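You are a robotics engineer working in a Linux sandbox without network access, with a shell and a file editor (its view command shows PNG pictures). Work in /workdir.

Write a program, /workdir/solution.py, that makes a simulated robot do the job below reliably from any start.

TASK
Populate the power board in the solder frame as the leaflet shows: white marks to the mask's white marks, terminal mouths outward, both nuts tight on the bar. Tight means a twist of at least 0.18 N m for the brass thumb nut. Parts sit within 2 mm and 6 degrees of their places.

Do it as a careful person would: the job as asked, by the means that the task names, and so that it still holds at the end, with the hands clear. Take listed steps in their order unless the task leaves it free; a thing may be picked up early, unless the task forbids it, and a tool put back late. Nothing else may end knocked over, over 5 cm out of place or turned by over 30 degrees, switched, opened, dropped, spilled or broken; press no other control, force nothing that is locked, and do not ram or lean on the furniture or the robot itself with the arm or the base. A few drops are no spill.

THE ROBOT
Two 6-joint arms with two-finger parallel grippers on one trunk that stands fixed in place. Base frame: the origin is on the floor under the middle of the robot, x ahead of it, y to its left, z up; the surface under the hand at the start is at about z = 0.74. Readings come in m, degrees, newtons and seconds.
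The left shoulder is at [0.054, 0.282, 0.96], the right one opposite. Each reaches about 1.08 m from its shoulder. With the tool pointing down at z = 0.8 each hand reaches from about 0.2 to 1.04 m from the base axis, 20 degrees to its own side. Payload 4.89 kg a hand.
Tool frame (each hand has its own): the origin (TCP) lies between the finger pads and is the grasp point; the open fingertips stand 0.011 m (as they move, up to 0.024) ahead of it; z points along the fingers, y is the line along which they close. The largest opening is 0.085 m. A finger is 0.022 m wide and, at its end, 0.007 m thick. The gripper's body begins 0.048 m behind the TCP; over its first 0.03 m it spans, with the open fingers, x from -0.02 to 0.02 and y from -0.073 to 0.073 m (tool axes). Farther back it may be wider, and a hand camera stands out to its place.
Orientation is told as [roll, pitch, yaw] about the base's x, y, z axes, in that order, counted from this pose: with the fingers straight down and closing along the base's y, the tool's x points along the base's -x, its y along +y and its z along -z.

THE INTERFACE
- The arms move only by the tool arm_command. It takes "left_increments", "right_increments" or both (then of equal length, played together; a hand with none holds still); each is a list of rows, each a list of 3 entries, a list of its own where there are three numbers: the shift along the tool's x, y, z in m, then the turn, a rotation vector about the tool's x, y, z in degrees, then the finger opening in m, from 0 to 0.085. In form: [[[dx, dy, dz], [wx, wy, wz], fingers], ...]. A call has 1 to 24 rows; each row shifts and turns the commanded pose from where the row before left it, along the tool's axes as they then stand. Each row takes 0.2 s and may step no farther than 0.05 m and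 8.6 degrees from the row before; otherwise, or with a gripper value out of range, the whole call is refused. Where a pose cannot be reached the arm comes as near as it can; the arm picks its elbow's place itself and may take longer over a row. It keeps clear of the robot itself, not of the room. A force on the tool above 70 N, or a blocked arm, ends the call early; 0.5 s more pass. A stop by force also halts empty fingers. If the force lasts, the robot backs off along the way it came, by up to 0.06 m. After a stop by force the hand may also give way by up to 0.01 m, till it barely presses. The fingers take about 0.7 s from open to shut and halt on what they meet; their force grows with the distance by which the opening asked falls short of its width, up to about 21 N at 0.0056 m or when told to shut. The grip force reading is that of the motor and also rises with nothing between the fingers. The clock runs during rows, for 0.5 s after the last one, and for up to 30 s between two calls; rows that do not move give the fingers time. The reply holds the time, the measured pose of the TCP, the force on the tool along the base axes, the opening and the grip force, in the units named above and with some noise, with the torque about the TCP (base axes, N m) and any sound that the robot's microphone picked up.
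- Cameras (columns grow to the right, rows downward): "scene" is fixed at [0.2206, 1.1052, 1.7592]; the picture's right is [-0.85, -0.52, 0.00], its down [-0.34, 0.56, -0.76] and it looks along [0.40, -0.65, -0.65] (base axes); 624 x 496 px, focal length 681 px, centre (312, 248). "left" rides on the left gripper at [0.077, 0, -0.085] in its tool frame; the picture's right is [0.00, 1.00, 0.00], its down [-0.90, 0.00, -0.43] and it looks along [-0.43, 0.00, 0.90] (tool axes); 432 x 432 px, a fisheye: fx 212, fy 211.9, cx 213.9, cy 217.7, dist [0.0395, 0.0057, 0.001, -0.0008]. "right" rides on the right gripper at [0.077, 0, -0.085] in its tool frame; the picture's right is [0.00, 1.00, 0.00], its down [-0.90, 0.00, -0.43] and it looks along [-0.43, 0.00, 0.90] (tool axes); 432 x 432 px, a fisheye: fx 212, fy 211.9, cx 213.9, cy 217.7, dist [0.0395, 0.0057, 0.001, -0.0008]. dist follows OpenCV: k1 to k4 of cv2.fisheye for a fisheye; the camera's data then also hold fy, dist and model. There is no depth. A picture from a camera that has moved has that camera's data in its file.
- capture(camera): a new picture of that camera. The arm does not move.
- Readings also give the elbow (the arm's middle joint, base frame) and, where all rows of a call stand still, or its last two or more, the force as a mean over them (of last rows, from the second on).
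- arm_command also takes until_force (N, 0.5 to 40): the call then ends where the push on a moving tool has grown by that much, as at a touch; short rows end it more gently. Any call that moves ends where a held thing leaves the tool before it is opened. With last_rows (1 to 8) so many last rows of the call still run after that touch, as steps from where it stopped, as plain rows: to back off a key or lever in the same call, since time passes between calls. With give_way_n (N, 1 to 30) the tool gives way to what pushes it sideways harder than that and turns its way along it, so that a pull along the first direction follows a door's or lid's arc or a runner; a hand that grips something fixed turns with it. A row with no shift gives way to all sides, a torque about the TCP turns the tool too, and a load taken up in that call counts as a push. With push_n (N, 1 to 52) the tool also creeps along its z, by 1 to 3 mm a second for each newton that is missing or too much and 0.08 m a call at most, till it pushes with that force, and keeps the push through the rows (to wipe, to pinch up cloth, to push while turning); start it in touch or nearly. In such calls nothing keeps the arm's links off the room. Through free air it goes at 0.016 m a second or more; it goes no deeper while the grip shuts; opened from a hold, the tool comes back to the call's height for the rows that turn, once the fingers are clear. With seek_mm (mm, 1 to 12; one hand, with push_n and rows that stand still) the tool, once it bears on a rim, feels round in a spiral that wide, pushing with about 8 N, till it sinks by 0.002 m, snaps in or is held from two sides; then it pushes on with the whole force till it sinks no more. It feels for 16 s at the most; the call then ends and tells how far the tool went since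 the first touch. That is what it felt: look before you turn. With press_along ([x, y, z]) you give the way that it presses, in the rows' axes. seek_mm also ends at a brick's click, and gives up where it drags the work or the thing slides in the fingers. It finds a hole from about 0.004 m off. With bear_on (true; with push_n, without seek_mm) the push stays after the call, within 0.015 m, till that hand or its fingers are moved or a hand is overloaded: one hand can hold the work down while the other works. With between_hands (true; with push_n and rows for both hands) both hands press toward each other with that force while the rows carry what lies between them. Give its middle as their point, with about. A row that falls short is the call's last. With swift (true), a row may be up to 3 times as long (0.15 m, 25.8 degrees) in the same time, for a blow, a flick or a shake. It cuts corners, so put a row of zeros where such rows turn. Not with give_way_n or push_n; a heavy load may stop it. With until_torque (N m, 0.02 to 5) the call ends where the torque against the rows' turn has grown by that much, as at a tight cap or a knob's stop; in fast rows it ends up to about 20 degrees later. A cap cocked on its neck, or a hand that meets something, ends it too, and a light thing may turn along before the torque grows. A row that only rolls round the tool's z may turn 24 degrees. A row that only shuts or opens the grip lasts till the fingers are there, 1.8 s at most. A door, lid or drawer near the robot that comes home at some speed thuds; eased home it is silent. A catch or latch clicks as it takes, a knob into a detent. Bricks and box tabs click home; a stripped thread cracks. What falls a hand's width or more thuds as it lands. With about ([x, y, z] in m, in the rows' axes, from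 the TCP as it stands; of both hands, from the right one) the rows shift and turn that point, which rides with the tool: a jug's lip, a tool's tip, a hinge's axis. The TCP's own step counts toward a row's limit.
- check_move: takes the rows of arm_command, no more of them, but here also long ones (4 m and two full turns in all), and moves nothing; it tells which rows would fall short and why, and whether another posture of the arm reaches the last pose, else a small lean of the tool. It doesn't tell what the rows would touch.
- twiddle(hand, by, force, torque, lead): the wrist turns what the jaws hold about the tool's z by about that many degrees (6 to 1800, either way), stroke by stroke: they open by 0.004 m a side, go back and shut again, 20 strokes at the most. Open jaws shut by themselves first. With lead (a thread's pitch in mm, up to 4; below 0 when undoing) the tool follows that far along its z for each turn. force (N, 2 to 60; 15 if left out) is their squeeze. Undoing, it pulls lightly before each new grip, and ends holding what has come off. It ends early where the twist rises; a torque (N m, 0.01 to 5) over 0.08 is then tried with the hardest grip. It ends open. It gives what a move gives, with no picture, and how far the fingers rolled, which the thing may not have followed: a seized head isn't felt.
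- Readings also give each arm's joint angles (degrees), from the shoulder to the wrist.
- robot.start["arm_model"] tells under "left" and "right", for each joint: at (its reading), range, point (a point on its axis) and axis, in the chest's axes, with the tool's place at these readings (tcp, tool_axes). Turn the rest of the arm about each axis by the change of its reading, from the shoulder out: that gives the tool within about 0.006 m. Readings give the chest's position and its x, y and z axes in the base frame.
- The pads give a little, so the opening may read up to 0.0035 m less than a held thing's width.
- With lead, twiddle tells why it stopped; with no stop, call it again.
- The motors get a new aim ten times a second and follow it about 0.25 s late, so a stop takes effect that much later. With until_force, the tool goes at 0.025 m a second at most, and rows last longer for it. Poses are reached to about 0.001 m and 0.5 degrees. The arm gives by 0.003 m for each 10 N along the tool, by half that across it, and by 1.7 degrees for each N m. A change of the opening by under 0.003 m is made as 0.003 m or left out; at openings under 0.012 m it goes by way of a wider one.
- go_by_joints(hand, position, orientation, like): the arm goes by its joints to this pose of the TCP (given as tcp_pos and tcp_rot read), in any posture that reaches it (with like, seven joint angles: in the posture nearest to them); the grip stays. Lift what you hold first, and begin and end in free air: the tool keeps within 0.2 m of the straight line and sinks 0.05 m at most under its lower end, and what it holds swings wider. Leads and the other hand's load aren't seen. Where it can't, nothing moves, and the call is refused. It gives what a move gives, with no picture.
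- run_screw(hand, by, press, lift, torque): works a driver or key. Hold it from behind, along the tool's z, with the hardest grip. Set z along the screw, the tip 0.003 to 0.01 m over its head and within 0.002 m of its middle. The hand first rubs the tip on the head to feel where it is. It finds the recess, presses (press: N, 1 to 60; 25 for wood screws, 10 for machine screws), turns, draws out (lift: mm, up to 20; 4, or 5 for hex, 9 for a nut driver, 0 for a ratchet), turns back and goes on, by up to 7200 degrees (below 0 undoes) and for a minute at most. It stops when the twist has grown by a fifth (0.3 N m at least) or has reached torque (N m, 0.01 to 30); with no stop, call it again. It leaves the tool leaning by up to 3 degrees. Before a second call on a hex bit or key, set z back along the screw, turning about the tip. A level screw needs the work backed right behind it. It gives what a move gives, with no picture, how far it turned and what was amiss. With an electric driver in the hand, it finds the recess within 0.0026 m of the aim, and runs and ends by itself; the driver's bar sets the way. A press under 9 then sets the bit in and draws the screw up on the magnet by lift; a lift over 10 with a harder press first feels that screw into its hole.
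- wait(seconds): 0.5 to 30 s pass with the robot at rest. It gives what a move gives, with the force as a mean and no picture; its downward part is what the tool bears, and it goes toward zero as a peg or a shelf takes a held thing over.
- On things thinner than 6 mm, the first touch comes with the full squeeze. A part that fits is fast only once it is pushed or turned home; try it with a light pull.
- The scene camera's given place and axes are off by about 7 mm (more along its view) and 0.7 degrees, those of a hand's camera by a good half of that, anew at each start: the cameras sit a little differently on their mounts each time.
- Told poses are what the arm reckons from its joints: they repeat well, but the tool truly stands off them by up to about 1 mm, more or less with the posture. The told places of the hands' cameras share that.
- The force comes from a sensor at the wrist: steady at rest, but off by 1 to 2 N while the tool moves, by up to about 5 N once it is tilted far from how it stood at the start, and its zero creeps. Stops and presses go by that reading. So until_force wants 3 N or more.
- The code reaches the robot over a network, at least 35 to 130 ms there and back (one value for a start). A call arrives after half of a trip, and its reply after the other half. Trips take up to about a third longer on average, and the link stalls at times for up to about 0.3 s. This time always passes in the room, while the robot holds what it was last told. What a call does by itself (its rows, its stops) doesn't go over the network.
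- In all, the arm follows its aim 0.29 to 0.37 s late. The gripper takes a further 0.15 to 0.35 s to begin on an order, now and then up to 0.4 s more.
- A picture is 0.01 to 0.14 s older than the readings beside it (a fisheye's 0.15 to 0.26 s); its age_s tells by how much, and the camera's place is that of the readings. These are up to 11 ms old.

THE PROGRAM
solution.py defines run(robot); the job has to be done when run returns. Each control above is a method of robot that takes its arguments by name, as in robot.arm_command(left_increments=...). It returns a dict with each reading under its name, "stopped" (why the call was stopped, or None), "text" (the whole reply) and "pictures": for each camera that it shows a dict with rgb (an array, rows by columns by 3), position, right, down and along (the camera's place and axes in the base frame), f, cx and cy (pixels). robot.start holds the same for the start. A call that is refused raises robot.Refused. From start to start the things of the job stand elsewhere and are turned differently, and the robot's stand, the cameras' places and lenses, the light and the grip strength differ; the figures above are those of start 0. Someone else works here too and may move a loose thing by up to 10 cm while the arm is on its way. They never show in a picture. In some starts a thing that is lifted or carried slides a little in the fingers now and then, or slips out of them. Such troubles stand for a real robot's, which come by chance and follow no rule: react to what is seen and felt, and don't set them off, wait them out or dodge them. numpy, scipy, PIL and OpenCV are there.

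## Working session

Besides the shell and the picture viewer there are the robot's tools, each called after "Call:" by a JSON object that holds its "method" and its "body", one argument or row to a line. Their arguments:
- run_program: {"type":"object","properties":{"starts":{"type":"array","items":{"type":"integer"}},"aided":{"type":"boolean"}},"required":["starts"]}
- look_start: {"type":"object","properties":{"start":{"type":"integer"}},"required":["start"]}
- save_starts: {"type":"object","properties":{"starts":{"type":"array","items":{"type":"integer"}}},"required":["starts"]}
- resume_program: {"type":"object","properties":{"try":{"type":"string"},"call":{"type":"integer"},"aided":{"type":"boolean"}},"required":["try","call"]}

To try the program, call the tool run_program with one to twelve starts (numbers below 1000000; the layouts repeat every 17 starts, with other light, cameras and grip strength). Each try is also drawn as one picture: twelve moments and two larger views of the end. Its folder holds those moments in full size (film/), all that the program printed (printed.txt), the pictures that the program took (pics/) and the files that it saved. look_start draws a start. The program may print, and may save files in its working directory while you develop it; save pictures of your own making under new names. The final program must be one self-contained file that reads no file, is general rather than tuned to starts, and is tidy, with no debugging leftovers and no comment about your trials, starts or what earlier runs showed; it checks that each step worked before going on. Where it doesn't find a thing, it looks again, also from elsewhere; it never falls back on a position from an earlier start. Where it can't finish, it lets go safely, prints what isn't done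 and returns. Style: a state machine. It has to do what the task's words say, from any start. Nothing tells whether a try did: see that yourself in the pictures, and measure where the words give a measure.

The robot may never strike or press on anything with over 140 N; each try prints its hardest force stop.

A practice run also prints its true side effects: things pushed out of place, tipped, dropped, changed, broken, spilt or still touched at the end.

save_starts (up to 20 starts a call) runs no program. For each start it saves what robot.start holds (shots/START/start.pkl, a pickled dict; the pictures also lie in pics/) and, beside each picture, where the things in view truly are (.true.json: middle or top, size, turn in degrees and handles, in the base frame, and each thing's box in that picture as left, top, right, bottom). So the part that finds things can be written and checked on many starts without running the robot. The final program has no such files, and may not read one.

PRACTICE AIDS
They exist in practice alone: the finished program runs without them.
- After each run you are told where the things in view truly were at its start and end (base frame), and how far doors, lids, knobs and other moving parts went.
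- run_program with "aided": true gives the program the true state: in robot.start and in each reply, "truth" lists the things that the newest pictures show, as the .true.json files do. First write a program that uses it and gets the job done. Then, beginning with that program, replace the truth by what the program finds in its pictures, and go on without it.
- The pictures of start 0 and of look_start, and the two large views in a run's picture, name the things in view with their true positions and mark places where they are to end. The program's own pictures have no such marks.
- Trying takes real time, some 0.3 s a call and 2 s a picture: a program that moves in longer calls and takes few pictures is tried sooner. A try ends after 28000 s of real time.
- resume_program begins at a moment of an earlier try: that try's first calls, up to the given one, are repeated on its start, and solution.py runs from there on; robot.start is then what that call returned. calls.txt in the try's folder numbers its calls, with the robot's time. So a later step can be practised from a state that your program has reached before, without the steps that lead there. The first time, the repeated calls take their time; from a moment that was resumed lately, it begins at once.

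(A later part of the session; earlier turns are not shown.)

```bash
cd /workdir; cat src/e_*.py
```

```text
# ---------------------------------------------------------------- finding things in pictures

CHART_CORNER, CHART_STEP, CHART_SHAPE = np.array([0.48, -0.72]), 0.002, (400, 780)
CHART_GRID = (np.stack(np.indices(CHART_SHAPE), -1) * CHART_STEP + CHART_CORNER).astype(np.float32)


def chart_points(height):
    return np.dstack([CHART_GRID, np.zeros(CHART_SHAPE, np.float32) + np.float32(TABLE + height)])


def chart_cells(points):
    """The (row, column) of the table chart under each point."""
    cells = np.round((np.asarray(points)[..., :2] - CHART_CORNER) / CHART_STEP).astype(int)
    return tuple(np.clip(cells[..., i], 0, CHART_SHAPE[i] - 1) for i in (0, 1))


def chart(views, height, colour, flattest=0.55):
    """The evidence for a colour at some height over the table, from all views; steep views count most."""
    points = chart_points(height)
    total, weights = np.zeros(CHART_SHAPE, np.float32), np.full(CHART_SHAPE, 2e-3, np.float32)
    for view in views:
        near = np.argwhere(unit(view.eye - points[::4, ::4])[..., 2] > flattest) * 4
        if len(near):
            part = tuple(slice(near[:, i].min(), near[:, i].max() + 1) for i in (0, 1))
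            uv = view.project(points[part])
            weight = view.clear(uv) * np.maximum(unit(view.eye - points[part])[..., 2] - flattest, 0) ** 2
            weights[part] += weight
            total[part] += weight * view.read(view.map(colour), uv)
    return total / weights


def paint(image, T, corners, value=1.0, margin=0.0):
    """Fill the outline of a convex body, seen from above, into a chart."""
    cells = ((put(T, corners)[:, :2] - CHART_CORNER) / CHART_STEP)[:, ::-1]
    rim = [np.round(cells[hull_order(cells)] * 8).astype(np.int32)]
    cv2.fillPoly(image, rim, value, shift=3)
    if margin:
        cv2.polylines(image, rim, True, value, int(2 * margin / CHART_STEP) + 1, shift=3)


def disc(radius):
    return cv2.getStructuringElement(cv2.MORPH_ELLIPSE, (2 * int(round(radius / CHART_STEP)) + 1,) * 2)


def match_shape(evidence, filled, empty, yaws):
    """The level pose at which some solids best cover the evidence and others stay off it, and how well (up to 1)."""
    half = 2 * int(np.abs(np.vstack(empty)[:, :2]).max() / CHART_STEP * 0.72) + 1
    middle = CHART_CORNER + (half - 0.5) * CHART_STEP

    def coarse(image):
        return cv2.resize(image, None, fx=0.5, fy=0.5, interpolation=cv2.INTER_AREA)

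    best, evidence = (None, -9.0), coarse(evidence)
    for yaw in yaws:
        shapes = np.zeros((2, 2 * half, 2 * half), np.float32)
        for shape, solids in zip(shapes, (filled, empty)):
            for solid in solids:
                paint(shape, flat(*middle, 0, yaw), solid)
        on, off = coarse(shapes[0]), coarse(np.maximum(shapes[1] - shapes[0], 0))
        score = cv2.filter2D(evidence, -1, 0.65 * on / on.sum() - 0.35 * off / off.sum(), borderType=cv2.BORDER_CONSTANT)
        cell = np.unravel_index(np.argmax(score), score.shape)
        if score[cell] > best[1]:
            best = (flat(*(CHART_CORNER + (2 * np.array(cell) + 0.5) * CHART_STEP), TABLE, yaw), score[cell])
    return best


def match_flat(kind, evidence):
    """Where a large flat thing (its first solids) lies on a chart of its colour, but for a half turn."""
    wider = [solid + np.sign(solid - solid.mean(0)) * 0.012 for solid in kind.solids[:4]]
    T, score = match_shape(evidence, kind.solids[:4], wider, np.arange(0, 180, 3))
    return shift(0, 0, -kind.bottom) @ T, score


def nudged(T, x):
    """The pose, shifted and turned about its own origin by a small step along the outer axes."""
    return pose(twist(x)[:3, :3] @ T[:3, :3], T[:3, 3] + x[:3])


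def refine(kind, T, views, play, lean, reaches_px=(4, 3, 2, 1.5)):
    """Fit a pose to the edges, free by about play (m) along and lean (rad) about the base's axes."""
    spread = np.r_[np.broadcast_to(play, 3), np.broadcast_to(lean, 3)]
    x, share = fit_outline(views, kind.edges, lambda x, k: nudged(T, x), spread, reaches_px)
    return nudged(T, x), share


def orient(kind, T, views, trust=0.0):
    """Of the poses with this outline, the one that the cues speak for, and by how much over any unlike one."""
    if not kind.cues:
        return T, 9.0
    poses = T @ kind.turns
    alike = np.array([turn(Z, yaw)[:3, :3] for yaw in kind.alike])

    def nearness(P):
        traces = np.einsum("kij,nij->kn", P[:3, :3] @ alike, poses[:, :3, :3]).max(0)
        return np.maximum(1 - np.arccos(np.clip((traces - 1) / 2, -1, 1)) / 0.7, 0)

    votes = sum(cue.judge(views, poses) for cue in kind.cues) + trust * nearness(T) - 1e-3 * (np.arange(len(poses)) > 0)
    best = poses[np.argmax(votes)]
    lead = votes.max() - votes[nearness(best) == 0].max()
    if kind.borders:
        yaws = np.arange(-28, 28.5)
        best, turns = T if trust and angle_between(best, T) < 32 else best, np.array([turn(Z, yaw) for yaw in yaws])
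        contrast = sum(border.contrast(view, poses) for view in views
                       for poses in [refine(kind, best, [view], 0.15 * MM, 1e-4, (2, 1.5))[0] @ turns]
                       for border in kind.borders)
        best = best @ turns[np.argmax(np.convolve(contrast, [0.25, 0.5, 0.25], "same") - 0.08 * (yaws / 12) ** 2)]
    return best, lead


def part_evidence(view, kind):
    """Like the view's map of the kind's colour, but its print does not count against it."""
    if not kind.pale:
        return view.map(kind.colour)
    return np.maximum(view.map(kind.colour), 0.6 * view.map(kind.pale) - 0.4)


def inside(corners, points, margin=0.0):
    planes = ConvexHull(corners).equations
    near = ((points >= corners.min(0) - margin) & (points <= corners.max(0) + margin)).all(-1)
    near[near] = (points[near] @ planes[:, :-1].T + planes[:, -1]).max(-1) <= margin
    return near


VOXEL = 1.5 * MM


@lru_cache
def postures_of(kind):
    """The ways a part may lie or lean: rotations, leans, the origin's height, and voxels just in and outside it."""
    cloud = np.random.default_rng(0).uniform(-0.026, 0.026, (20000, 3))
    depth = [np.any([inside(solid, cloud, margin * MM) for solid in kind.solids], 0) for margin in (-3, -1, 2, 4)]
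    tips = [(0, 0)] + [(lean, way) for lean in (14, 28) for way in range(0, 360, 60)]
    ways = [(turn(Z, yaw) @ turn(around(float(way)), lean) @ rest, lean) for rest in kind.rests
            for yaw in range(0, 1 if kind.round and abs(rest[2, 2]) > 0.99 else 180 if kind.cues else 360, 15)
            for lean, way in tips]
    probes = [np.array([np.round(put(R, points) / VOXEL) for R, _ in ways], np.int32)
              for points in (cloud[depth[1] & ~depth[0]][:70], cloud[depth[3] & ~depth[2]][:50])]
    heights = np.array([-put(R, np.vstack(kind.solids))[:, 2].min() for R, _ in ways])
    return [R for R, _ in ways], np.array([lean for _, lean in ways]), heights, *probes


def guesses(kind, views, near, floor, ground):
    """Rough poses at which the part fills the space that has its colour in all views.

    First those at which it may lean on something as high as the ground, then those at which it rests on the floor.
    """
    corner = np.r_[near[:2] - 0.042, TABLE - 0.012]
    shape = (58, 58, int((ground + 0.066) / VOXEL) + 2)
    voxels = (np.stack(np.indices(shape), -1) * VOXEL + corner).reshape(shape[0], -1, 3).astype(np.float32)
    total, seen, least = 0.0, 0.3, 1.0
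    for view in views:
        uv = view.project(voxels)
        value, clear = view.read(part_evidence(view, kind), uv), view.clear(uv)
        total, seen, least = total + value * clear, seen + clear, np.minimum(least, np.where(clear, value, 1))
    fill, spill = (total / seen).ravel().astype(np.float32), least.ravel().astype(np.float32)
    strides = np.array([shape[1] * shape[2], shape[2], 1], np.int32)
    rotations, leans, heights, within, without = postures_of(kind)

    def best_place(k, cells, low=-0.0015, high=ground + 0.006):
        lift = corner[2] + cells[:, 2] * VOXEL - TABLE - heights[k]
        cells = cells[(lift > low - VOXEL / 2) & (lift <= high + VOXEL / 2)]
        if not len(cells):
            return -9.0, np.zeros(3), np.eye(4)
        start = (cells @ strides)[:, None]
        score = (fill.take(start + within[k] @ strides, mode="clip").mean(1)
                 - 0.5 * spill.take(start + without[k] @ strides, mode="clip").mean(1))
        cell = cells[np.argmax(score)]
        at = corner + cell * VOXEL
        at[2] = TABLE + heights[k] + low if low == high else at[2]
        return score.max() - 0.002 * leans[k], cell, shift(at) @ rotations[k]

    def distinct(places, count):
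        chosen = []
        for _, _, T in sorted(places, key=lambda place: -place[0])[:80]:
            if len(chosen) < count and all(outline_gap(kind, T, other) > 0.0028 for other in chosen):
                chosen.append(T)
        return chosen

    level, area = np.flatnonzero(leans == 0), block(*[range(20, 38, 2)] * 2, range(shape[2])).astype(np.int32)
    upright = [k for k in level if rotations[k][2, 2] > 0.99 and len(kind.leads)]
    resting = distinct([best_place(k, area, floor, floor) for k in level if kind.cues or k not in upright], 2)
    resting += distinct([best_place(k, area, *[floor + LEAD * MM] * 2) for k in upright if not kind.round], 1)
    middle = max((best_place(k, area) for k in level), key=lambda place: place[0])[1]
    area = (middle + block(*[range(-3, 4)] * 3)).astype(np.int32)
    return distinct([best_place(k, area) for k in range(len(leans))], 4), resting


def outline_gap(kind, A, B, ways=unit(np.random.default_rng(1).normal(size=(60, 3)))):
    """How far apart the surfaces of a part at two poses lie at most."""
    a, b = ((put(T, np.vstack(kind.solids)) @ ways.T).max(0) for T in (A, B))
    return abs(a - b).max()


def likeness(kind, T, views):
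    """For each view, from -1 to 1: does the part's colour fill its outline and end there?"""
    marks = []
    for view in views:
        points, _, outward = Body(np.vstack([edge.corners for edge in kind.edges]) / MM).edges(put(inv(T), view.eye))
        rings = np.stack([points * 0.3, points * 0.65, points - 1.5 * MM * outward, points + 2.2 * MM * outward])
        uv = view.project(put(T, rings))
        value, clear = view.read(part_evidence(view, kind), uv), view.clear(uv)
        marks.append(np.sum(value * clear * [[0.15], [0.2], [0.3], [-0.35]]) / len(points) / max(clear.mean(), 0.5))
    return np.array(marks)


def locate_part(kind, views, near, floor, ground):
    """The best pose of a part of this kind near a point, and its merit (above 1 for a good fit)."""
    leaning, resting = guesses(kind, views, near, floor, ground)
    fits = [(*refine(kind, T, views, 0.002, 0.12, (3, 2, 1.5)), 0.0) for T in leaning]
    fits += [(*refine(kind, T, views, (0.002, 0.002, 0.0002), (0.005, 0.005, 0.12)), 0.1) for T in resting]
    return max(((T, share + bonus + likeness(kind, T, views).mean()) for T, share, bonus in fits),
               key=lambda fit: fit[1])
```

```bash
cd /workdir; cat src/f_*.py
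```

```text
# ---------------------------------------------------------------- what is known of the table

ROUGH, FINE, SEATED = 4 * MM, 0.8 * MM, 0.2 * MM
FARTHEST = 1.1
LARGE = {FRAME: 1, BOARD: 1, MASK: 1, BAR: 1, FOAM: 2}


class Thing:
    """One thing on the table; doubt is how far off its pose may be, seat its pose in the frame once it is put in."""

    def __init__(self, kind, T, doubt=ROUGH):
        self.kind, self.T, self.doubt = kind, T, doubt
        self.seat, self.merit, self.sureness = None, 1.0, 0.0

    @property
    def at(self):
        return self.T[:3, 3]

    def bodies(self):
        return [put(self.T, solid) for solid in self.kind.solids]

    def distance(self, point):
        """How far its outline, seen from above, is from a point (below 0 inside)."""
        rim = put(self.T, self.kind.corners)[:, :2].astype(np.float32)
        return -cv2.pointPolygonTest(rim[hull_order(rim)], tuple(np.float64(point[:2])), True)


def level(T, height):
    return flat(T[0, 3], T[1, 3], TABLE + height, yaw_of(T))


def views_of(point, views, count=4):
    """The nearest views that show this point."""
    shown = [view for view in views if view.clear(view.project(np.array([point])))[0]
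             and unit(point - view.eye) @ view.T[:3, 2] > 0.6]
    return sorted(shown, key=lambda view: np.linalg.norm(view.eye - point))[:count]


def fit_mount(T, views):
    """From one camera's views of the frame near T: the share of edges that agree, its pose, the camera's correction."""
    def fit(start):
        x, share = fit_outline(views, FRAME.edges, lambda x, k: start @ twist(x),
                               [0.005, 0.005, 0.0002, 0.001, 0.001, 0.03] + [0.004] * 3 + [0.01] * 3,
                               (12, 8, 5, 3, 2, 1.5), lambda x: twist(x[6:]))
        return share, level(start @ twist(x), 0.0), twist(x[6:])

    fits = [fit(start) for start in T @ FRAME.turns]
    for way in range(0, 360, 60):
        if max(share for share, _, _ in fits) < 0.72:
            fits += [fit(shift(0.008 * around(float(way))) @ start) for start in T @ FRAME.turns]
    return max(fits, key=lambda item: item[0])


class World:
    def __init__(self):
        self.things = []
        self.table = np.ones(CHART_SHAPE, bool)
        self.leaflet = shift(9, 0, 0)

    def all(self, kind):
        return [thing for thing in self.things if thing.kind is kind]

    def loose_parts(self):
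        return [thing for thing in self.things if thing.kind in PARTS and thing.seat is None]

    @property
    def frame(self):
        return self.all(FRAME)[0]

    def fit_frame(self, views, rough=False):
        """Refit the frame, by its mask once that is in, and carry along what sits in it; False if it is not there."""
        guide = next((mask for mask in self.all(MASK) if mask.seat is not None), self.frame)
        seat = np.eye(4) if guide.seat is None else guide.seat
        guide.T = level(guide.T, seat[2, 3])
        if self.fit_large(guide, views, rough) < 0.5:
            return False
        self.move_frame(guide.T @ inv(seat))
        return True

    def move_frame(self, T):
        self.frame.T = T
        for thing in self.things:
            if thing.seat is not None:
                thing.T = T @ thing.seat

    def heights(self, things):
        """A chart of the height of these things' tops."""
        image = np.zeros(CHART_SHAPE, np.float32)
        for body in sorted((body for thing in things for body in thing.bodies()), key=lambda body: body[:, 2].max()):
            paint(image, np.eye(4), body, float(body[:, 2].max() - TABLE))
        return image

    def ground(self):
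        """A chart of the height of the plates that a part may lie on."""
        image = self.heights([thing for thing in self.things if thing.kind in LARGE])
        return cv2.morphologyEx(np.minimum(image, MASK_TOP * MM), cv2.MORPH_OPEN, disc(0.006))

    def leaflet_room(self, points):
        """How far points are from the leaning leaflet."""
        p = put(inv(self.leaflet), points)
        return np.maximum.reduce([abs(p[..., 0]) - LEAFLET_WIDTH * MM / 2, p[..., 2] - LEAFLET_HEIGHT * MM,
                                  p[..., 2] * LEAFLET_RUN / LEAFLET_HEIGHT - p[..., 1]])

    def unhidden(self, views, point, skip=None):
        """The views, with all that may stand between the camera and a small thing at this point marked as blocked."""
        walls = []
        for thing in self.things:
            if thing is not skip and thing.distance(point) < 0.07:
                for body in thing.bodies():
                    planes = ConvexHull(body).equations
                    walls.append((body, planes[np.argmax(planes @ [*point, 1])]))
        return [view.without([body for body, wall in walls if wall @ [*view.eye, 1] < 0]) for view in views]

    def uncovered(self, views, large):
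        """The views, with all that stands higher than a large thing's plate marked as blocked."""
        plate = TABLE if large.kind is FRAME else large.bodies()[0][:, 2].max()
        bodies = [body for thing in self.things if thing is not large and large.distance(thing.at) < 0.05
                  for body in thing.bodies() if body[:, 2].max() > plate]
        return [view.without(bodies) for view in views]

    def map_table(self, views):
        """Find the foot of the leaflet, and the cells of the chart that are table top in front of it."""
        bare = cv2.morphologyEx((chart(views, 0.0, "table") > 0).astype(np.uint8), cv2.MORPH_OPEN, disc(0.002))
        _, labels, stats, _ = cv2.connectedComponentsWithStats(cv2.morphologyEx(bare, cv2.MORPH_CLOSE, disc(0.006)))
        top = labels == 1 + np.argmax(stats[1:, cv2.CC_STAT_AREA])
        self.table = cv2.fillConvexPoly(np.zeros_like(bare), cv2.convexHull(cv2.findNonZero(bare * top)), 1)
        white = np.where(self.table, chart(views, 0.0, "white"), -1).astype(np.float32)
        T, score = match_shape(white, [slab(LEAFLET_WIDTH, 24, 0, 1, (0, 12)) * MM],
                               [slab(LEAFLET_WIDTH + 50, 36, 0, 1, (0, 6)) * MM], np.arange(-130, -49, 2))
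        if score > 0.25:
            self.leaflet = T
        self.table = (self.table > 0) & (self.leaflet_room(chart_points(0.0)) > 0.002)

    def fit_large(self, thing, views, rough=False):
        """Fit a large thing that lies level; returns the share of its edges that agree."""
        views = self.uncovered(views, thing)
        play, reaches_px = (0.005, (8, 5, 3, 2, 1.5)) if rough else (0.002, (4, 3, 2, 1.5))
        T, share = refine(thing.kind, thing.T, views, (play, play, 0.0005), (0.003, 0.003, 0.03), reaches_px)
        if share >= 0.5:
            thing.T = T
        return share

    def fit_loose(self, thing, views):
        """Fit a large thing that may have come to lie on something; False if it is not there."""
        share = self.fit_large(thing, views, True)
        T, free_share = refine(thing.kind, thing.T, self.uncovered(views, thing), 0.006, 0.08, (12, 8, 5, 3, 2, 1.5))
        if free_share > max(share + 0.08, 0.5):
            thing.T, share = T, free_share
        thing.T, thing.doubt = orient(thing.kind, thing.T, views, 0.2)[0], FINE
        return share >= 0.5

    def in_window(self, thing):
        """Does a part reach down into the mask?"""
        return thing.kind in PARTS and put(thing.T, np.vstack(thing.kind.solids))[:, 2].min() < TABLE + 16 * MM and any(
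            mask.seat is not None and mask.distance(thing.at) < -0.008 for mask in self.all(MASK))

    def outline_views(self, views, thing):
        """The views, with all that may hide a part's outline marked as blocked."""
        views, sunk = self.unhidden(views, thing.at, thing), put(thing.T, np.vstack(thing.kind.solids))
        sunk[:, 2] = np.minimum(sunk[:, 2], TABLE + (MASK_TOP - 1) * MM)
        return [view.without([sunk], 0) for view in views] if self.in_window(thing) else views

    def confirm(self, thing, view):
        """Is the thing still where it was seen? Its place is set right by this one view."""
        views = self.uncovered([view], thing) if thing.kind in LARGE else self.outline_views([view], thing)
        T, share = refine(thing.kind, thing.T, views, (MM, MM, 0.3 * MM), (0.005, 0.005, 0.02))
        if share < 0.5 or outline_gap(thing.kind, T, thing.T) > 3.5 * MM:
            return False
        thing.T = T
        return thing.kind in LARGE or likeness(thing.kind, T, views)[0] > 0.05

    def fit_sunk(self, thing, views):
        """Fit a part that stands or hangs in a window; False if it is not there."""
        kind, outlines = thing.kind, self.outline_views(views, thing)
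        T, share = refine(kind, thing.T, outlines, (0.3 * MM, 0.3 * MM, 3 * MM), 0.025, (6, 4, 3, 2, 1.5))
        leans = [(0, 0)] + [(12, way) for way in range(0, 360, 60)]
        for lift, (lean, way) in product((3, 7) if share < 0.6 and len(views) > 1 else (), leans):
            start = nudged(thing.T, np.r_[0, 0, lift * MM, np.radians(lean) * around(float(way))])
            other, more = refine(kind, start, outlines, 2 * MM, 0.1)
            T, share = (other, more - 0.12) if more - 0.12 > share else (T, share)
        if share < 0.45 or likeness(kind, T, outlines).mean() < 0:
            return False
        thing.T, thing.sureness = orient(kind, T, self.unhidden(views, thing.at, thing))
        return True

    def misplacement(self, thing, seat, views):
        """How far (m) and by how many degrees the views show the thing off this pose in the frame, or None."""
        kind = thing.kind
        thing.T = self.frame.T @ seat
        if not self.fit_frame(views) and kind is not MASK:
            return None
        goal = thing.T = self.frame.T @ seat
        if kind in LARGE:
            T, share = refine(kind, goal, self.uncovered(views, thing), 1.5 * MM, (0.03, 0.02, 0.01), (6, 4, 3, 2, 1.5))
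            if share < 0.45:
                return None
            thing.T, thing.sureness = T, 9.0
        elif not self.fit_sunk(thing, views):
            return None
        return apart(thing.T, goal), min(angle_between(thing.T @ turn(Z, yaw), goal) for yaw in kind.alike)

    def find_large(self, kind, views, height=0.0):
        """Look for the things of a large kind on the whole table."""
        self.things = [thing for thing in self.things if thing.kind is not kind]
        evidence = chart(views, height + kind.solids[0][:, 2].max() - kind.bottom, kind.colour)
        evidence = np.where(self.table, evidence, -1).astype(np.float32)
        for _ in range(LARGE[kind]):
            T, score = match_flat(kind, evidence)
            if score < 0.25:
                break
            paint(evidence, T, kind.corners, -1.0)
            near = views_of(T[:3, 3], views) or views
            rivals = [Thing(kind, raised(T, height) @ half) for half in kind.turns]
            shares = [self.fit_large(thing, near, True) for thing in rivals]
            thing = rivals[int(np.argmax(shares))]
            thing.T = orient(kind, thing.T, near)[0]
            self.things.append(thing)

    def fit_part(self, thing, views):
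        """Refit a part where it was last seen; False if the pictures do not all show it there."""
        views = self.outline_views(views_of(thing.at, views, 5), thing)
        if not views:
            return True
        T, share = refine(thing.kind, thing.T, views, thing.doubt + MM, 60 * thing.doubt, (3, 2, 1.5))
        if share < 0.55 or likeness(thing.kind, T, views).min() < 0.15:
            return False
        thing.T = T
        return True

    def identify(self, colour, point, views, doubt):
        """The part of this colour that best explains what shows near a point, or None."""
        views = self.unhidden(views_of(point, views), point)
        if len(views) < 2:
            return None
        ground = self.ground()
        floor, ground = (float(image[chart_cells(point)]) for image in (ground, cv2.dilate(ground, disc(0.016))))
        fits = [(*locate_part(kind, views, point, floor, ground), kind) for kind in PARTS
                if kind.shades[0] == colour or kind is PURPLE and colour == "black"]
        T, merit, kind = max(fits, key=lambda fit: fit[1])
        if merit < (1.0 if doubt == FINE else 0.92):
            return None
        thing = Thing(kind, T, doubt)
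        thing.merit = merit
        thing.T, thing.sureness = orient(kind, T, views)
        return thing

    def spots(self, views, colour, centre, radius):
        """The middles of the patches within the radius that have this colour and no known cause."""
        ground = self.ground() + 0.008
        points = chart_points(ground)
        area = (np.linalg.norm(points[..., :2] - centre[:2], axis=2) < radius) & (points[..., 0] < FARTHEST)
        known = [body for thing in self.things if thing.distance(centre) < radius + 0.05
                 for body, shade in zip(thing.bodies(), thing.kind.shades)
                 if thing.kind in PARTS or set(shade.split()) & set(colour.split())]
        evidence = chart([view.without(known, 3) for view in views], ground, colour, 0.55 if radius > 0.5 else 0.3)
        smooth = cv2.GaussianBlur(((evidence > 0) & area & self.table).astype(np.float32), (0, 0), 2.8)
        peaks = (smooth > 0.45) & (smooth >= cv2.dilate(smooth, disc(0.014)))
        return points[peaks][np.argsort(-smooth[peaks])]

    def find_parts(self, views, centre, radius, close=0.0):
        """Add the parts that show within the radius and are not known yet; the views are close-ups up to close."""
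        for colour in dict.fromkeys(kind.colour for kind in (FILM, PURPLE, TRANSFORMER, NUT, CHOKE, BIG, TERMINAL)):
            for point in self.spots(views, colour, centre, radius):
                if all(thing.distance(point) > 0.004 for thing in self.things if thing.kind in PARTS):
                    doubt = FINE if np.linalg.norm((point - centre)[:2]) < close else ROUGH
                    thing = self.identify(colour.split()[0], point, views, doubt)
                    self.things += [thing] if thing else []

    def renew(self, views, centre, close):
        """Bring the loose parts near a point up to date from close-ups of it."""
        for thing in self.loose_parts():
            if np.linalg.norm((thing.at - centre)[:2]) < close and not (thing.doubt == FINE and self.fit_part(thing, views)):
                self.things.remove(thing)
        self.find_parts(views, centre, close + 0.07, close + 0.01)


class Relief:
    """For each height near a place: how far each spot is from the things that stand that high."""

    STEP, HALF, FAR = 0.5 * MM, 320, 12 * MM

    def __init__(self, world, centre, skip=None):
        self.world, self.corner = world, centre[:2] - self.HALF * self.STEP
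        blocks = sorted(((body[:, 2].max() + thing.doubt + MM, body, thing.doubt) for thing in world.things
                         if thing is not skip and thing.distance(centre) < 0.17 for body in thing.bodies()),
                        key=lambda item: -item[0])
        layers = [np.full((2 * self.HALF,) * 2, self.FAR, np.float16)]
        for _, body, doubt in blocks:
            cells = ((body[:, :2] - self.corner) / self.STEP)[:, ::-1]
            free = np.ones(layers[0].shape, np.uint8)
            cv2.fillPoly(free, [np.round(cells[hull_order(cells)] * 8).astype(np.int32)], 0, shift=3)
            room = cv2.distanceTransform(free, cv2.DIST_L2, 5) * self.STEP - doubt
            layers.append(np.minimum(layers[-1], np.minimum(room, self.FAR).astype(np.float16)))
        self.layers = np.array(layers + [-layers[0]])
        self.depths = -np.array([top for top, _, _ in blocks] + [TABLE + 0.8 * MM])

    def room(self, tools, points):
        """For a stack of tool poses, the least room beside these points of the tool."""
        p = points.astype(np.float32) @ tools[:, :3, :3].transpose(0, 2, 1).astype(np.float32)
        p += tools[:, None, :3, 3]
        cells = np.clip((p[..., :2] - self.corner) / self.STEP + 0.5, 0, 2 * self.HALF - 1).astype(np.int32)
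        room = self.layers[np.searchsorted(self.depths, -p[..., 2]), cells[..., 0], cells[..., 1]].min(1)
        return np.minimum(room, self.world.leaflet_room(p[:, ::3]).min(1) - 0.008)
```

```bash
cd /workdir; cat src/g_*.py
```

```text
# ---------------------------------------------------------------- moving an arm

SAFE, LOW = TABLE + 0.072, TABLE + 0.064
ROW_STEP, ROW_TURN, ROWS = 0.046, 8.2, 24


def heading_of(side, T):
    across = posture(side, T)["across"] * [1, 1 if side == "left" else -1, 1]
    return np.degrees(np.arctan2(-across[0], across[1]))


def wrist_rotation(side, heading, nod, swing, roll):
    """The tool's rotation for these joint values (the inverse of posture)."""
    across = around(heading + 90.0)
    nod, swing, roll = np.radians([nod, swing, roll])
    link = around(float(heading)) * np.cos(nod) + Z * np.sin(nod)
    z = np.cross(across, link) * np.cos(swing) + across * np.sin(swing)
    x = -link * np.cos(roll) + np.cross(z, link) * np.sin(roll)
    mirror = np.array([1, 1 if side == "left" else -1, 1])
    return axes(np.cross(z * mirror, x * mirror), z * mirror)[:3, :3]


def gaze(target, yaw, tilt, distance, aside=0.0):
    """The tool pose from which its camera has the target just clear of the fingers, or aside of them."""
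    camera = (turn(Z, yaw) @ turn(Y, -tilt))[:3, :3] @ HAND_DOWN @ LENS_AXES
    return pose(camera, target - distance * camera @ unit(np.array([aside, -0.12, 1]))) @ inv(pose(LENS_AXES, LENS))


def within_reach(side, T, spare=0.004):
    """The pose (or stack of poses), drawn in toward the shoulder as far as the arm needs."""
    T = T.copy()
    hip = HIP * [1, 1 if side == "left" else -1, 1]
    for _ in range(3):
        q = posture(side, T)
        T[..., :3, 3] -= unit((q["centre"] - hip) * [1, 1, 0]) * np.maximum(spare - q["spare"], 0)[..., None]
    return T


def squared(kind, T):
    """A thing's pose in the tool's frame as the shutting pads leave it: flat between them and in their middle."""
    y = T[1, :3]
    closing, solid = max(kind.faces, key=lambda face: abs(face[0] @ y))
    closing = unit(y * [1, 1, 0]) if kind.round else closing * np.sign(closing @ y)
    middle = (solid.max(0) + solid.min(0)) / 2
    rot = cv2.Rodrigues(np.cross(T[:3, :3] @ closing, Y))[0] @ T[:3, :3]
    return pose(rot, put(T, middle) * [1, 0, 1] - rot @ middle)


class Setback(Exception):
    """A move went otherwise than planned."""


class Dropped(Setback):
    """The held thing has left the fingers."""


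class Arm:
    """One arm with its gripper and camera. held is the thing in its fingers and grip that thing's pose in the tool."""

    def __init__(self, robot, side, world):
        self.robot, self.side, self.world = robot, side, world
        self.rest = tool_pose([0.55, 0.48 if side == "left" else -0.48, 1.0], [0, 0, 0])
        self.opening, self.held, self.grip, self.width = WIDEST, None, None, 0.0
        self.mount, self.cast, self.blur, self.lenses = np.eye(4), None, 8, []
        self.partner = None
        self.note(robot.start)
        self.aim = self.T

    def note(self, reply):
        key = self.side + "_"
        self.T = tool_pose(reply[key + "tcp_pos"], reply[key + "tcp_rot"])
        self.force = np.array(reply[key + "contact_force"])
        self.torque = np.array(reply[key + "wrist_torque"])
        self.gap = reply[key + "finger_gap"]
        if self.held:
            self.held.T = self.T @ self.grip

    def send(self, poses, still=0, **options):
        """Go through these poses; returns why the robot ended the move early, if it did."""
        rows, last, stopped = [], self.aim, None
        for T in poses:
            step = inv(last) @ T
            rows.append([step[:3, 3].tolist(), np.degrees(cv2.Rodrigues(step[:3, :3])[0].ravel()).tolist(),
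                         self.opening])
            last = T
        rows += [[[0.0] * 3, [0.0] * 3, self.opening]] * still
        while rows and not stopped:
            reply = self.robot.arm_command(**{self.side + "_increments": rows[:ROWS]}, **options)
            rows, stopped = rows[ROWS:], reply["stopped"]
            self.note(reply)
        self.aim = self.T if stopped or apart(last, self.T) > 2 * MM else between(last, self.T, 0.7)
        if self.held and self.gap < self.width - 5 * MM:
            raise Dropped(f"the {self.held.kind.name} slipped out")
        if stopped and (not options or "blocked" in stopped):
            raise Setback(stopped)
        return stopped

    def follow(self, corners, step=ROW_STEP, **options):
        poses, last = [], self.aim
        for T in corners:
            n = int(max(apart(last, T) / step, angle_between(last, T) / ROW_TURN)) + 1
            poses += [between(last, T, (k + 1) / n) for k in range(n)]
            last = T
        return self.send(poses, **options)

    def feel(self, goal, force=4.0):
        """Go straight to the goal, ever more slowly, until a touch; returns how far short of it the tool stopped."""
        start, length = self.aim, max(apart(self.aim, goal), MM)
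        left = np.r_[np.arange(0, 0.012, 0.002), np.arange(0.012, 0.2, 0.005)]
        shares = 1 - left[left < length][::-1] / length
        if angle_between(start, goal) * shares[0] > ROW_TURN or angle_between(start, goal) > ROW_TURN * length / 0.005:
            raise Setback("the tool is turned too far from its aim")
        self.send([between(start, goal, share) for share in shares], still=1, until_force=force)
        return float((goal[:3, 3] - self.T[:3, 3]) @ unit(goal[:3, 3] - start[:3, 3]))

    def spin(self, poses, slowly=False, **options):
        """Go through poses that lie 10 degrees apart round the upright; a pure roll may take them two at a time."""
        if abs(poses[0][2, 2]) > 0.9999 and not slowly:
            return self.send([poses[0], *poses[len(poses) % 2 + 1::2]], **options)
        shares = (1 / 3, 2 / 3, 1) if slowly else (0.5, 1)
        return self.send([poses[0]] + [between(a, b, share) for a, b in zip(poses, poses[1:]) for share in shares],
                         **options)

    def fingers(self, opening):
        self.opening = float(np.clip(opening, 0, WIDEST))
        self.send([], still=2)

    def shut(self, thing, width):
        """Shut the fingers on a thing; False if they do not meet its width."""
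        self.fingers(0.0)
        if not width - 4 * MM < self.gap < width + 1.5 * MM:
            return False
        self.held, self.grip, self.width = thing, squared(thing.kind, inv(self.T) @ thing.T), width
        return True

    def let_go(self, play=4 * MM):
        self.held = None
        self.fingers(self.width + play)

    def corners(self):
        load = [put(self.grip, self.held.kind.corners)] if self.held else []
        return np.vstack(gripper_pieces(self.gap) + gripper_pieces(self.gap if load else self.opening) + load)

    def lifted(self, T, floor=SAFE):
        """The pose, raised until the wrist, the gripper and its load are above the floor."""
        lowest = min(put(T, self.corners())[:, 2].min(), posture(self.side, T)["underside"])
        return within_reach(self.side, raised(T, max(floor - lowest, 0)))

    def travel(self, goal, floor=SAFE, still=2):
        """Up, across above the floor within the wrist's range and clear of the leaflet, and down to the goal."""
        start, end, corners = self.lifted(self.aim, floor), self.lifted(goal, floor), self.corners()
        joints = [np.array([heading_of(self.side, T)] + [posture(self.side, T)[k] for k in ("nod", "swing", "roll")])
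                  for T in (start, end)]
        swing = joints[1] - joints[0]
        n = int(max(apart(start, end) / (0.85 * ROW_STEP), 1.1 * angle_between(start, end) / ROW_TURN,
                    1.1 * np.linalg.norm([*swing[1:3], swing[3] + swing[0]]) / ROW_TURN)) + 1
        way = [start] * (apart(start, self.aim) > MM)
        for share in np.arange(1, n) / n:
            T = self.lifted(pose(wrist_rotation(self.side, *(joints[0] + share * swing)),
                                 between(start, end, share)[:3, 3]), floor)
            while self.world.leaflet_room(put(T, corners)).min() < 0.008:
                T = shift(-0.004 * self.world.leaflet[:3, 1]) @ T
            way.append(T)
        self.follow(way + [end] * (apart(end, goal) > MM) + [goal], still=still)
        if apart(self.T, goal) > 3 * MM or angle_between(self.T, goal) > 2:
            self.follow([goal], still=2)
        if apart(self.T, goal) > 4 * MM or angle_between(self.T, goal) > 3:
            raise Setback("the arm fell short")

    def back_off(self, distance):
        """Draw the tool back along its own axis."""
        self.follow([within_reach(self.side, self.aim @ shift(0, 0, -distance))], step=0.025, still=2)

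    def rise(self, floor=SAFE):
        self.follow([within_reach(self.side, raised(self.aim, 0.025)), self.lifted(raised(self.aim, 0.025), floor)],
                    step=0.02, still=2)

    def park(self):
        if apart(self.T, self.rest) > 0.02:
            self.travel(self.rest, still=0)

    def look(self):
        """A colour-balanced picture with both grippers marked as blocked."""
        view = View(self.robot.capture(camera=self.side)["pictures"][self.side], self.mount)
        self.lenses.append(inv(self.T) @ view.told)
        lens = np.mean(self.lenses, 0)
        view.tool = view.told @ inv(pose(Rotation.from_matrix(lens[:3, :3]).as_matrix(), lens[:3, 3]))
        view.arm, other = self, self.partner
        fingers = gripper_pieces(max(self.gap, self.width - MM) if self.held else self.gap)[:11]
        view = view.without([put(view.tool, piece) for piece in fingers], self.blur)
        if apart(other.T, self.T) < 0.3:
            view = view.without([put(other.T, piece) for piece in gripper_pieces(other.gap)], self.blur + 1)
        if self.cast is None:
            spots = view.project(block(np.arange(0.68, 0.95, 0.01), np.arange(-0.4, 0.6, 0.01), [TABLE]))
            colours = view.read(view.rgb, spots)[view.clear(spots)] + 1
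            self.cast = view.table_tint(np.median(np.log(colours[:, ::2] / colours[:, 1:2]), 0), (0.05, 0.04, 0.03))[0]
        view.balance(self.cast)
        return view

    def fit_grip(self, views, wide=False, marks=True):
        """Refit how the held thing sits in the fingers, and with marks which way round; returns the share of its
        edges that agree, and the offset at which the other arm's camera sees it."""
        kind, pivot = self.held.kind, shift(0, 0, tip_reach(self.width) - 0.006)
        spread = np.r_[1.5 * MM, 0.4 * MM, 1.5 * MM, 0.012, 0.07, 0.012, [0.8 * MM] * 3]
        views = [view.moved(self.T @ inv(view.tool)) if view.arm is self else view for view in views]

        def fit(grip, freedom=1.0):
            def place(x, k):
                return shift(x[6:] * (views[k].arm is not self)) @ self.T @ pivot @ twist(x) @ inv(pivot) @ grip

            x, share = fit_outline(views, kind.edges, place, spread * ([freedom] * 6 + [1] * 3), (4, 3, 2, 1.5))
            return share, pivot @ twist(x) @ inv(pivot) @ grip, x[6:]

        starts = [(0, 0, 0)] + wide * [(x, z, a) for x in (-4, 0, 4) for z in (-4, 0, 4, 8) for a in (-24, -12, 0, 12, 24)]
        fits = [fit(pivot @ shift(x * MM, 0, z * MM) @ turn(Y, a) @ inv(pivot) @ self.grip) for x, z, a in starts]
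        loose = max(fits, key=lambda item: item[0] - 8 * outline_gap(kind, item[1], self.grip))
        firm = fit(self.grip, 0.06)
        share, grip, offset = firm if firm[0] > max(loose[0] - 0.08, 0.55) else loose
        if share > 0.45:
            views = [view if view.arm is self else view.moved(shift(-offset)) for view in views]
            self.held.T = self.T @ grip
            if marks and kind in PARTS:
                self.held.T = orient(kind, self.held.T, views, 0.3 + min(self.held.sureness, 0.6))[0]
            self.grip = inv(self.T) @ self.held.T
        return share, offset
```

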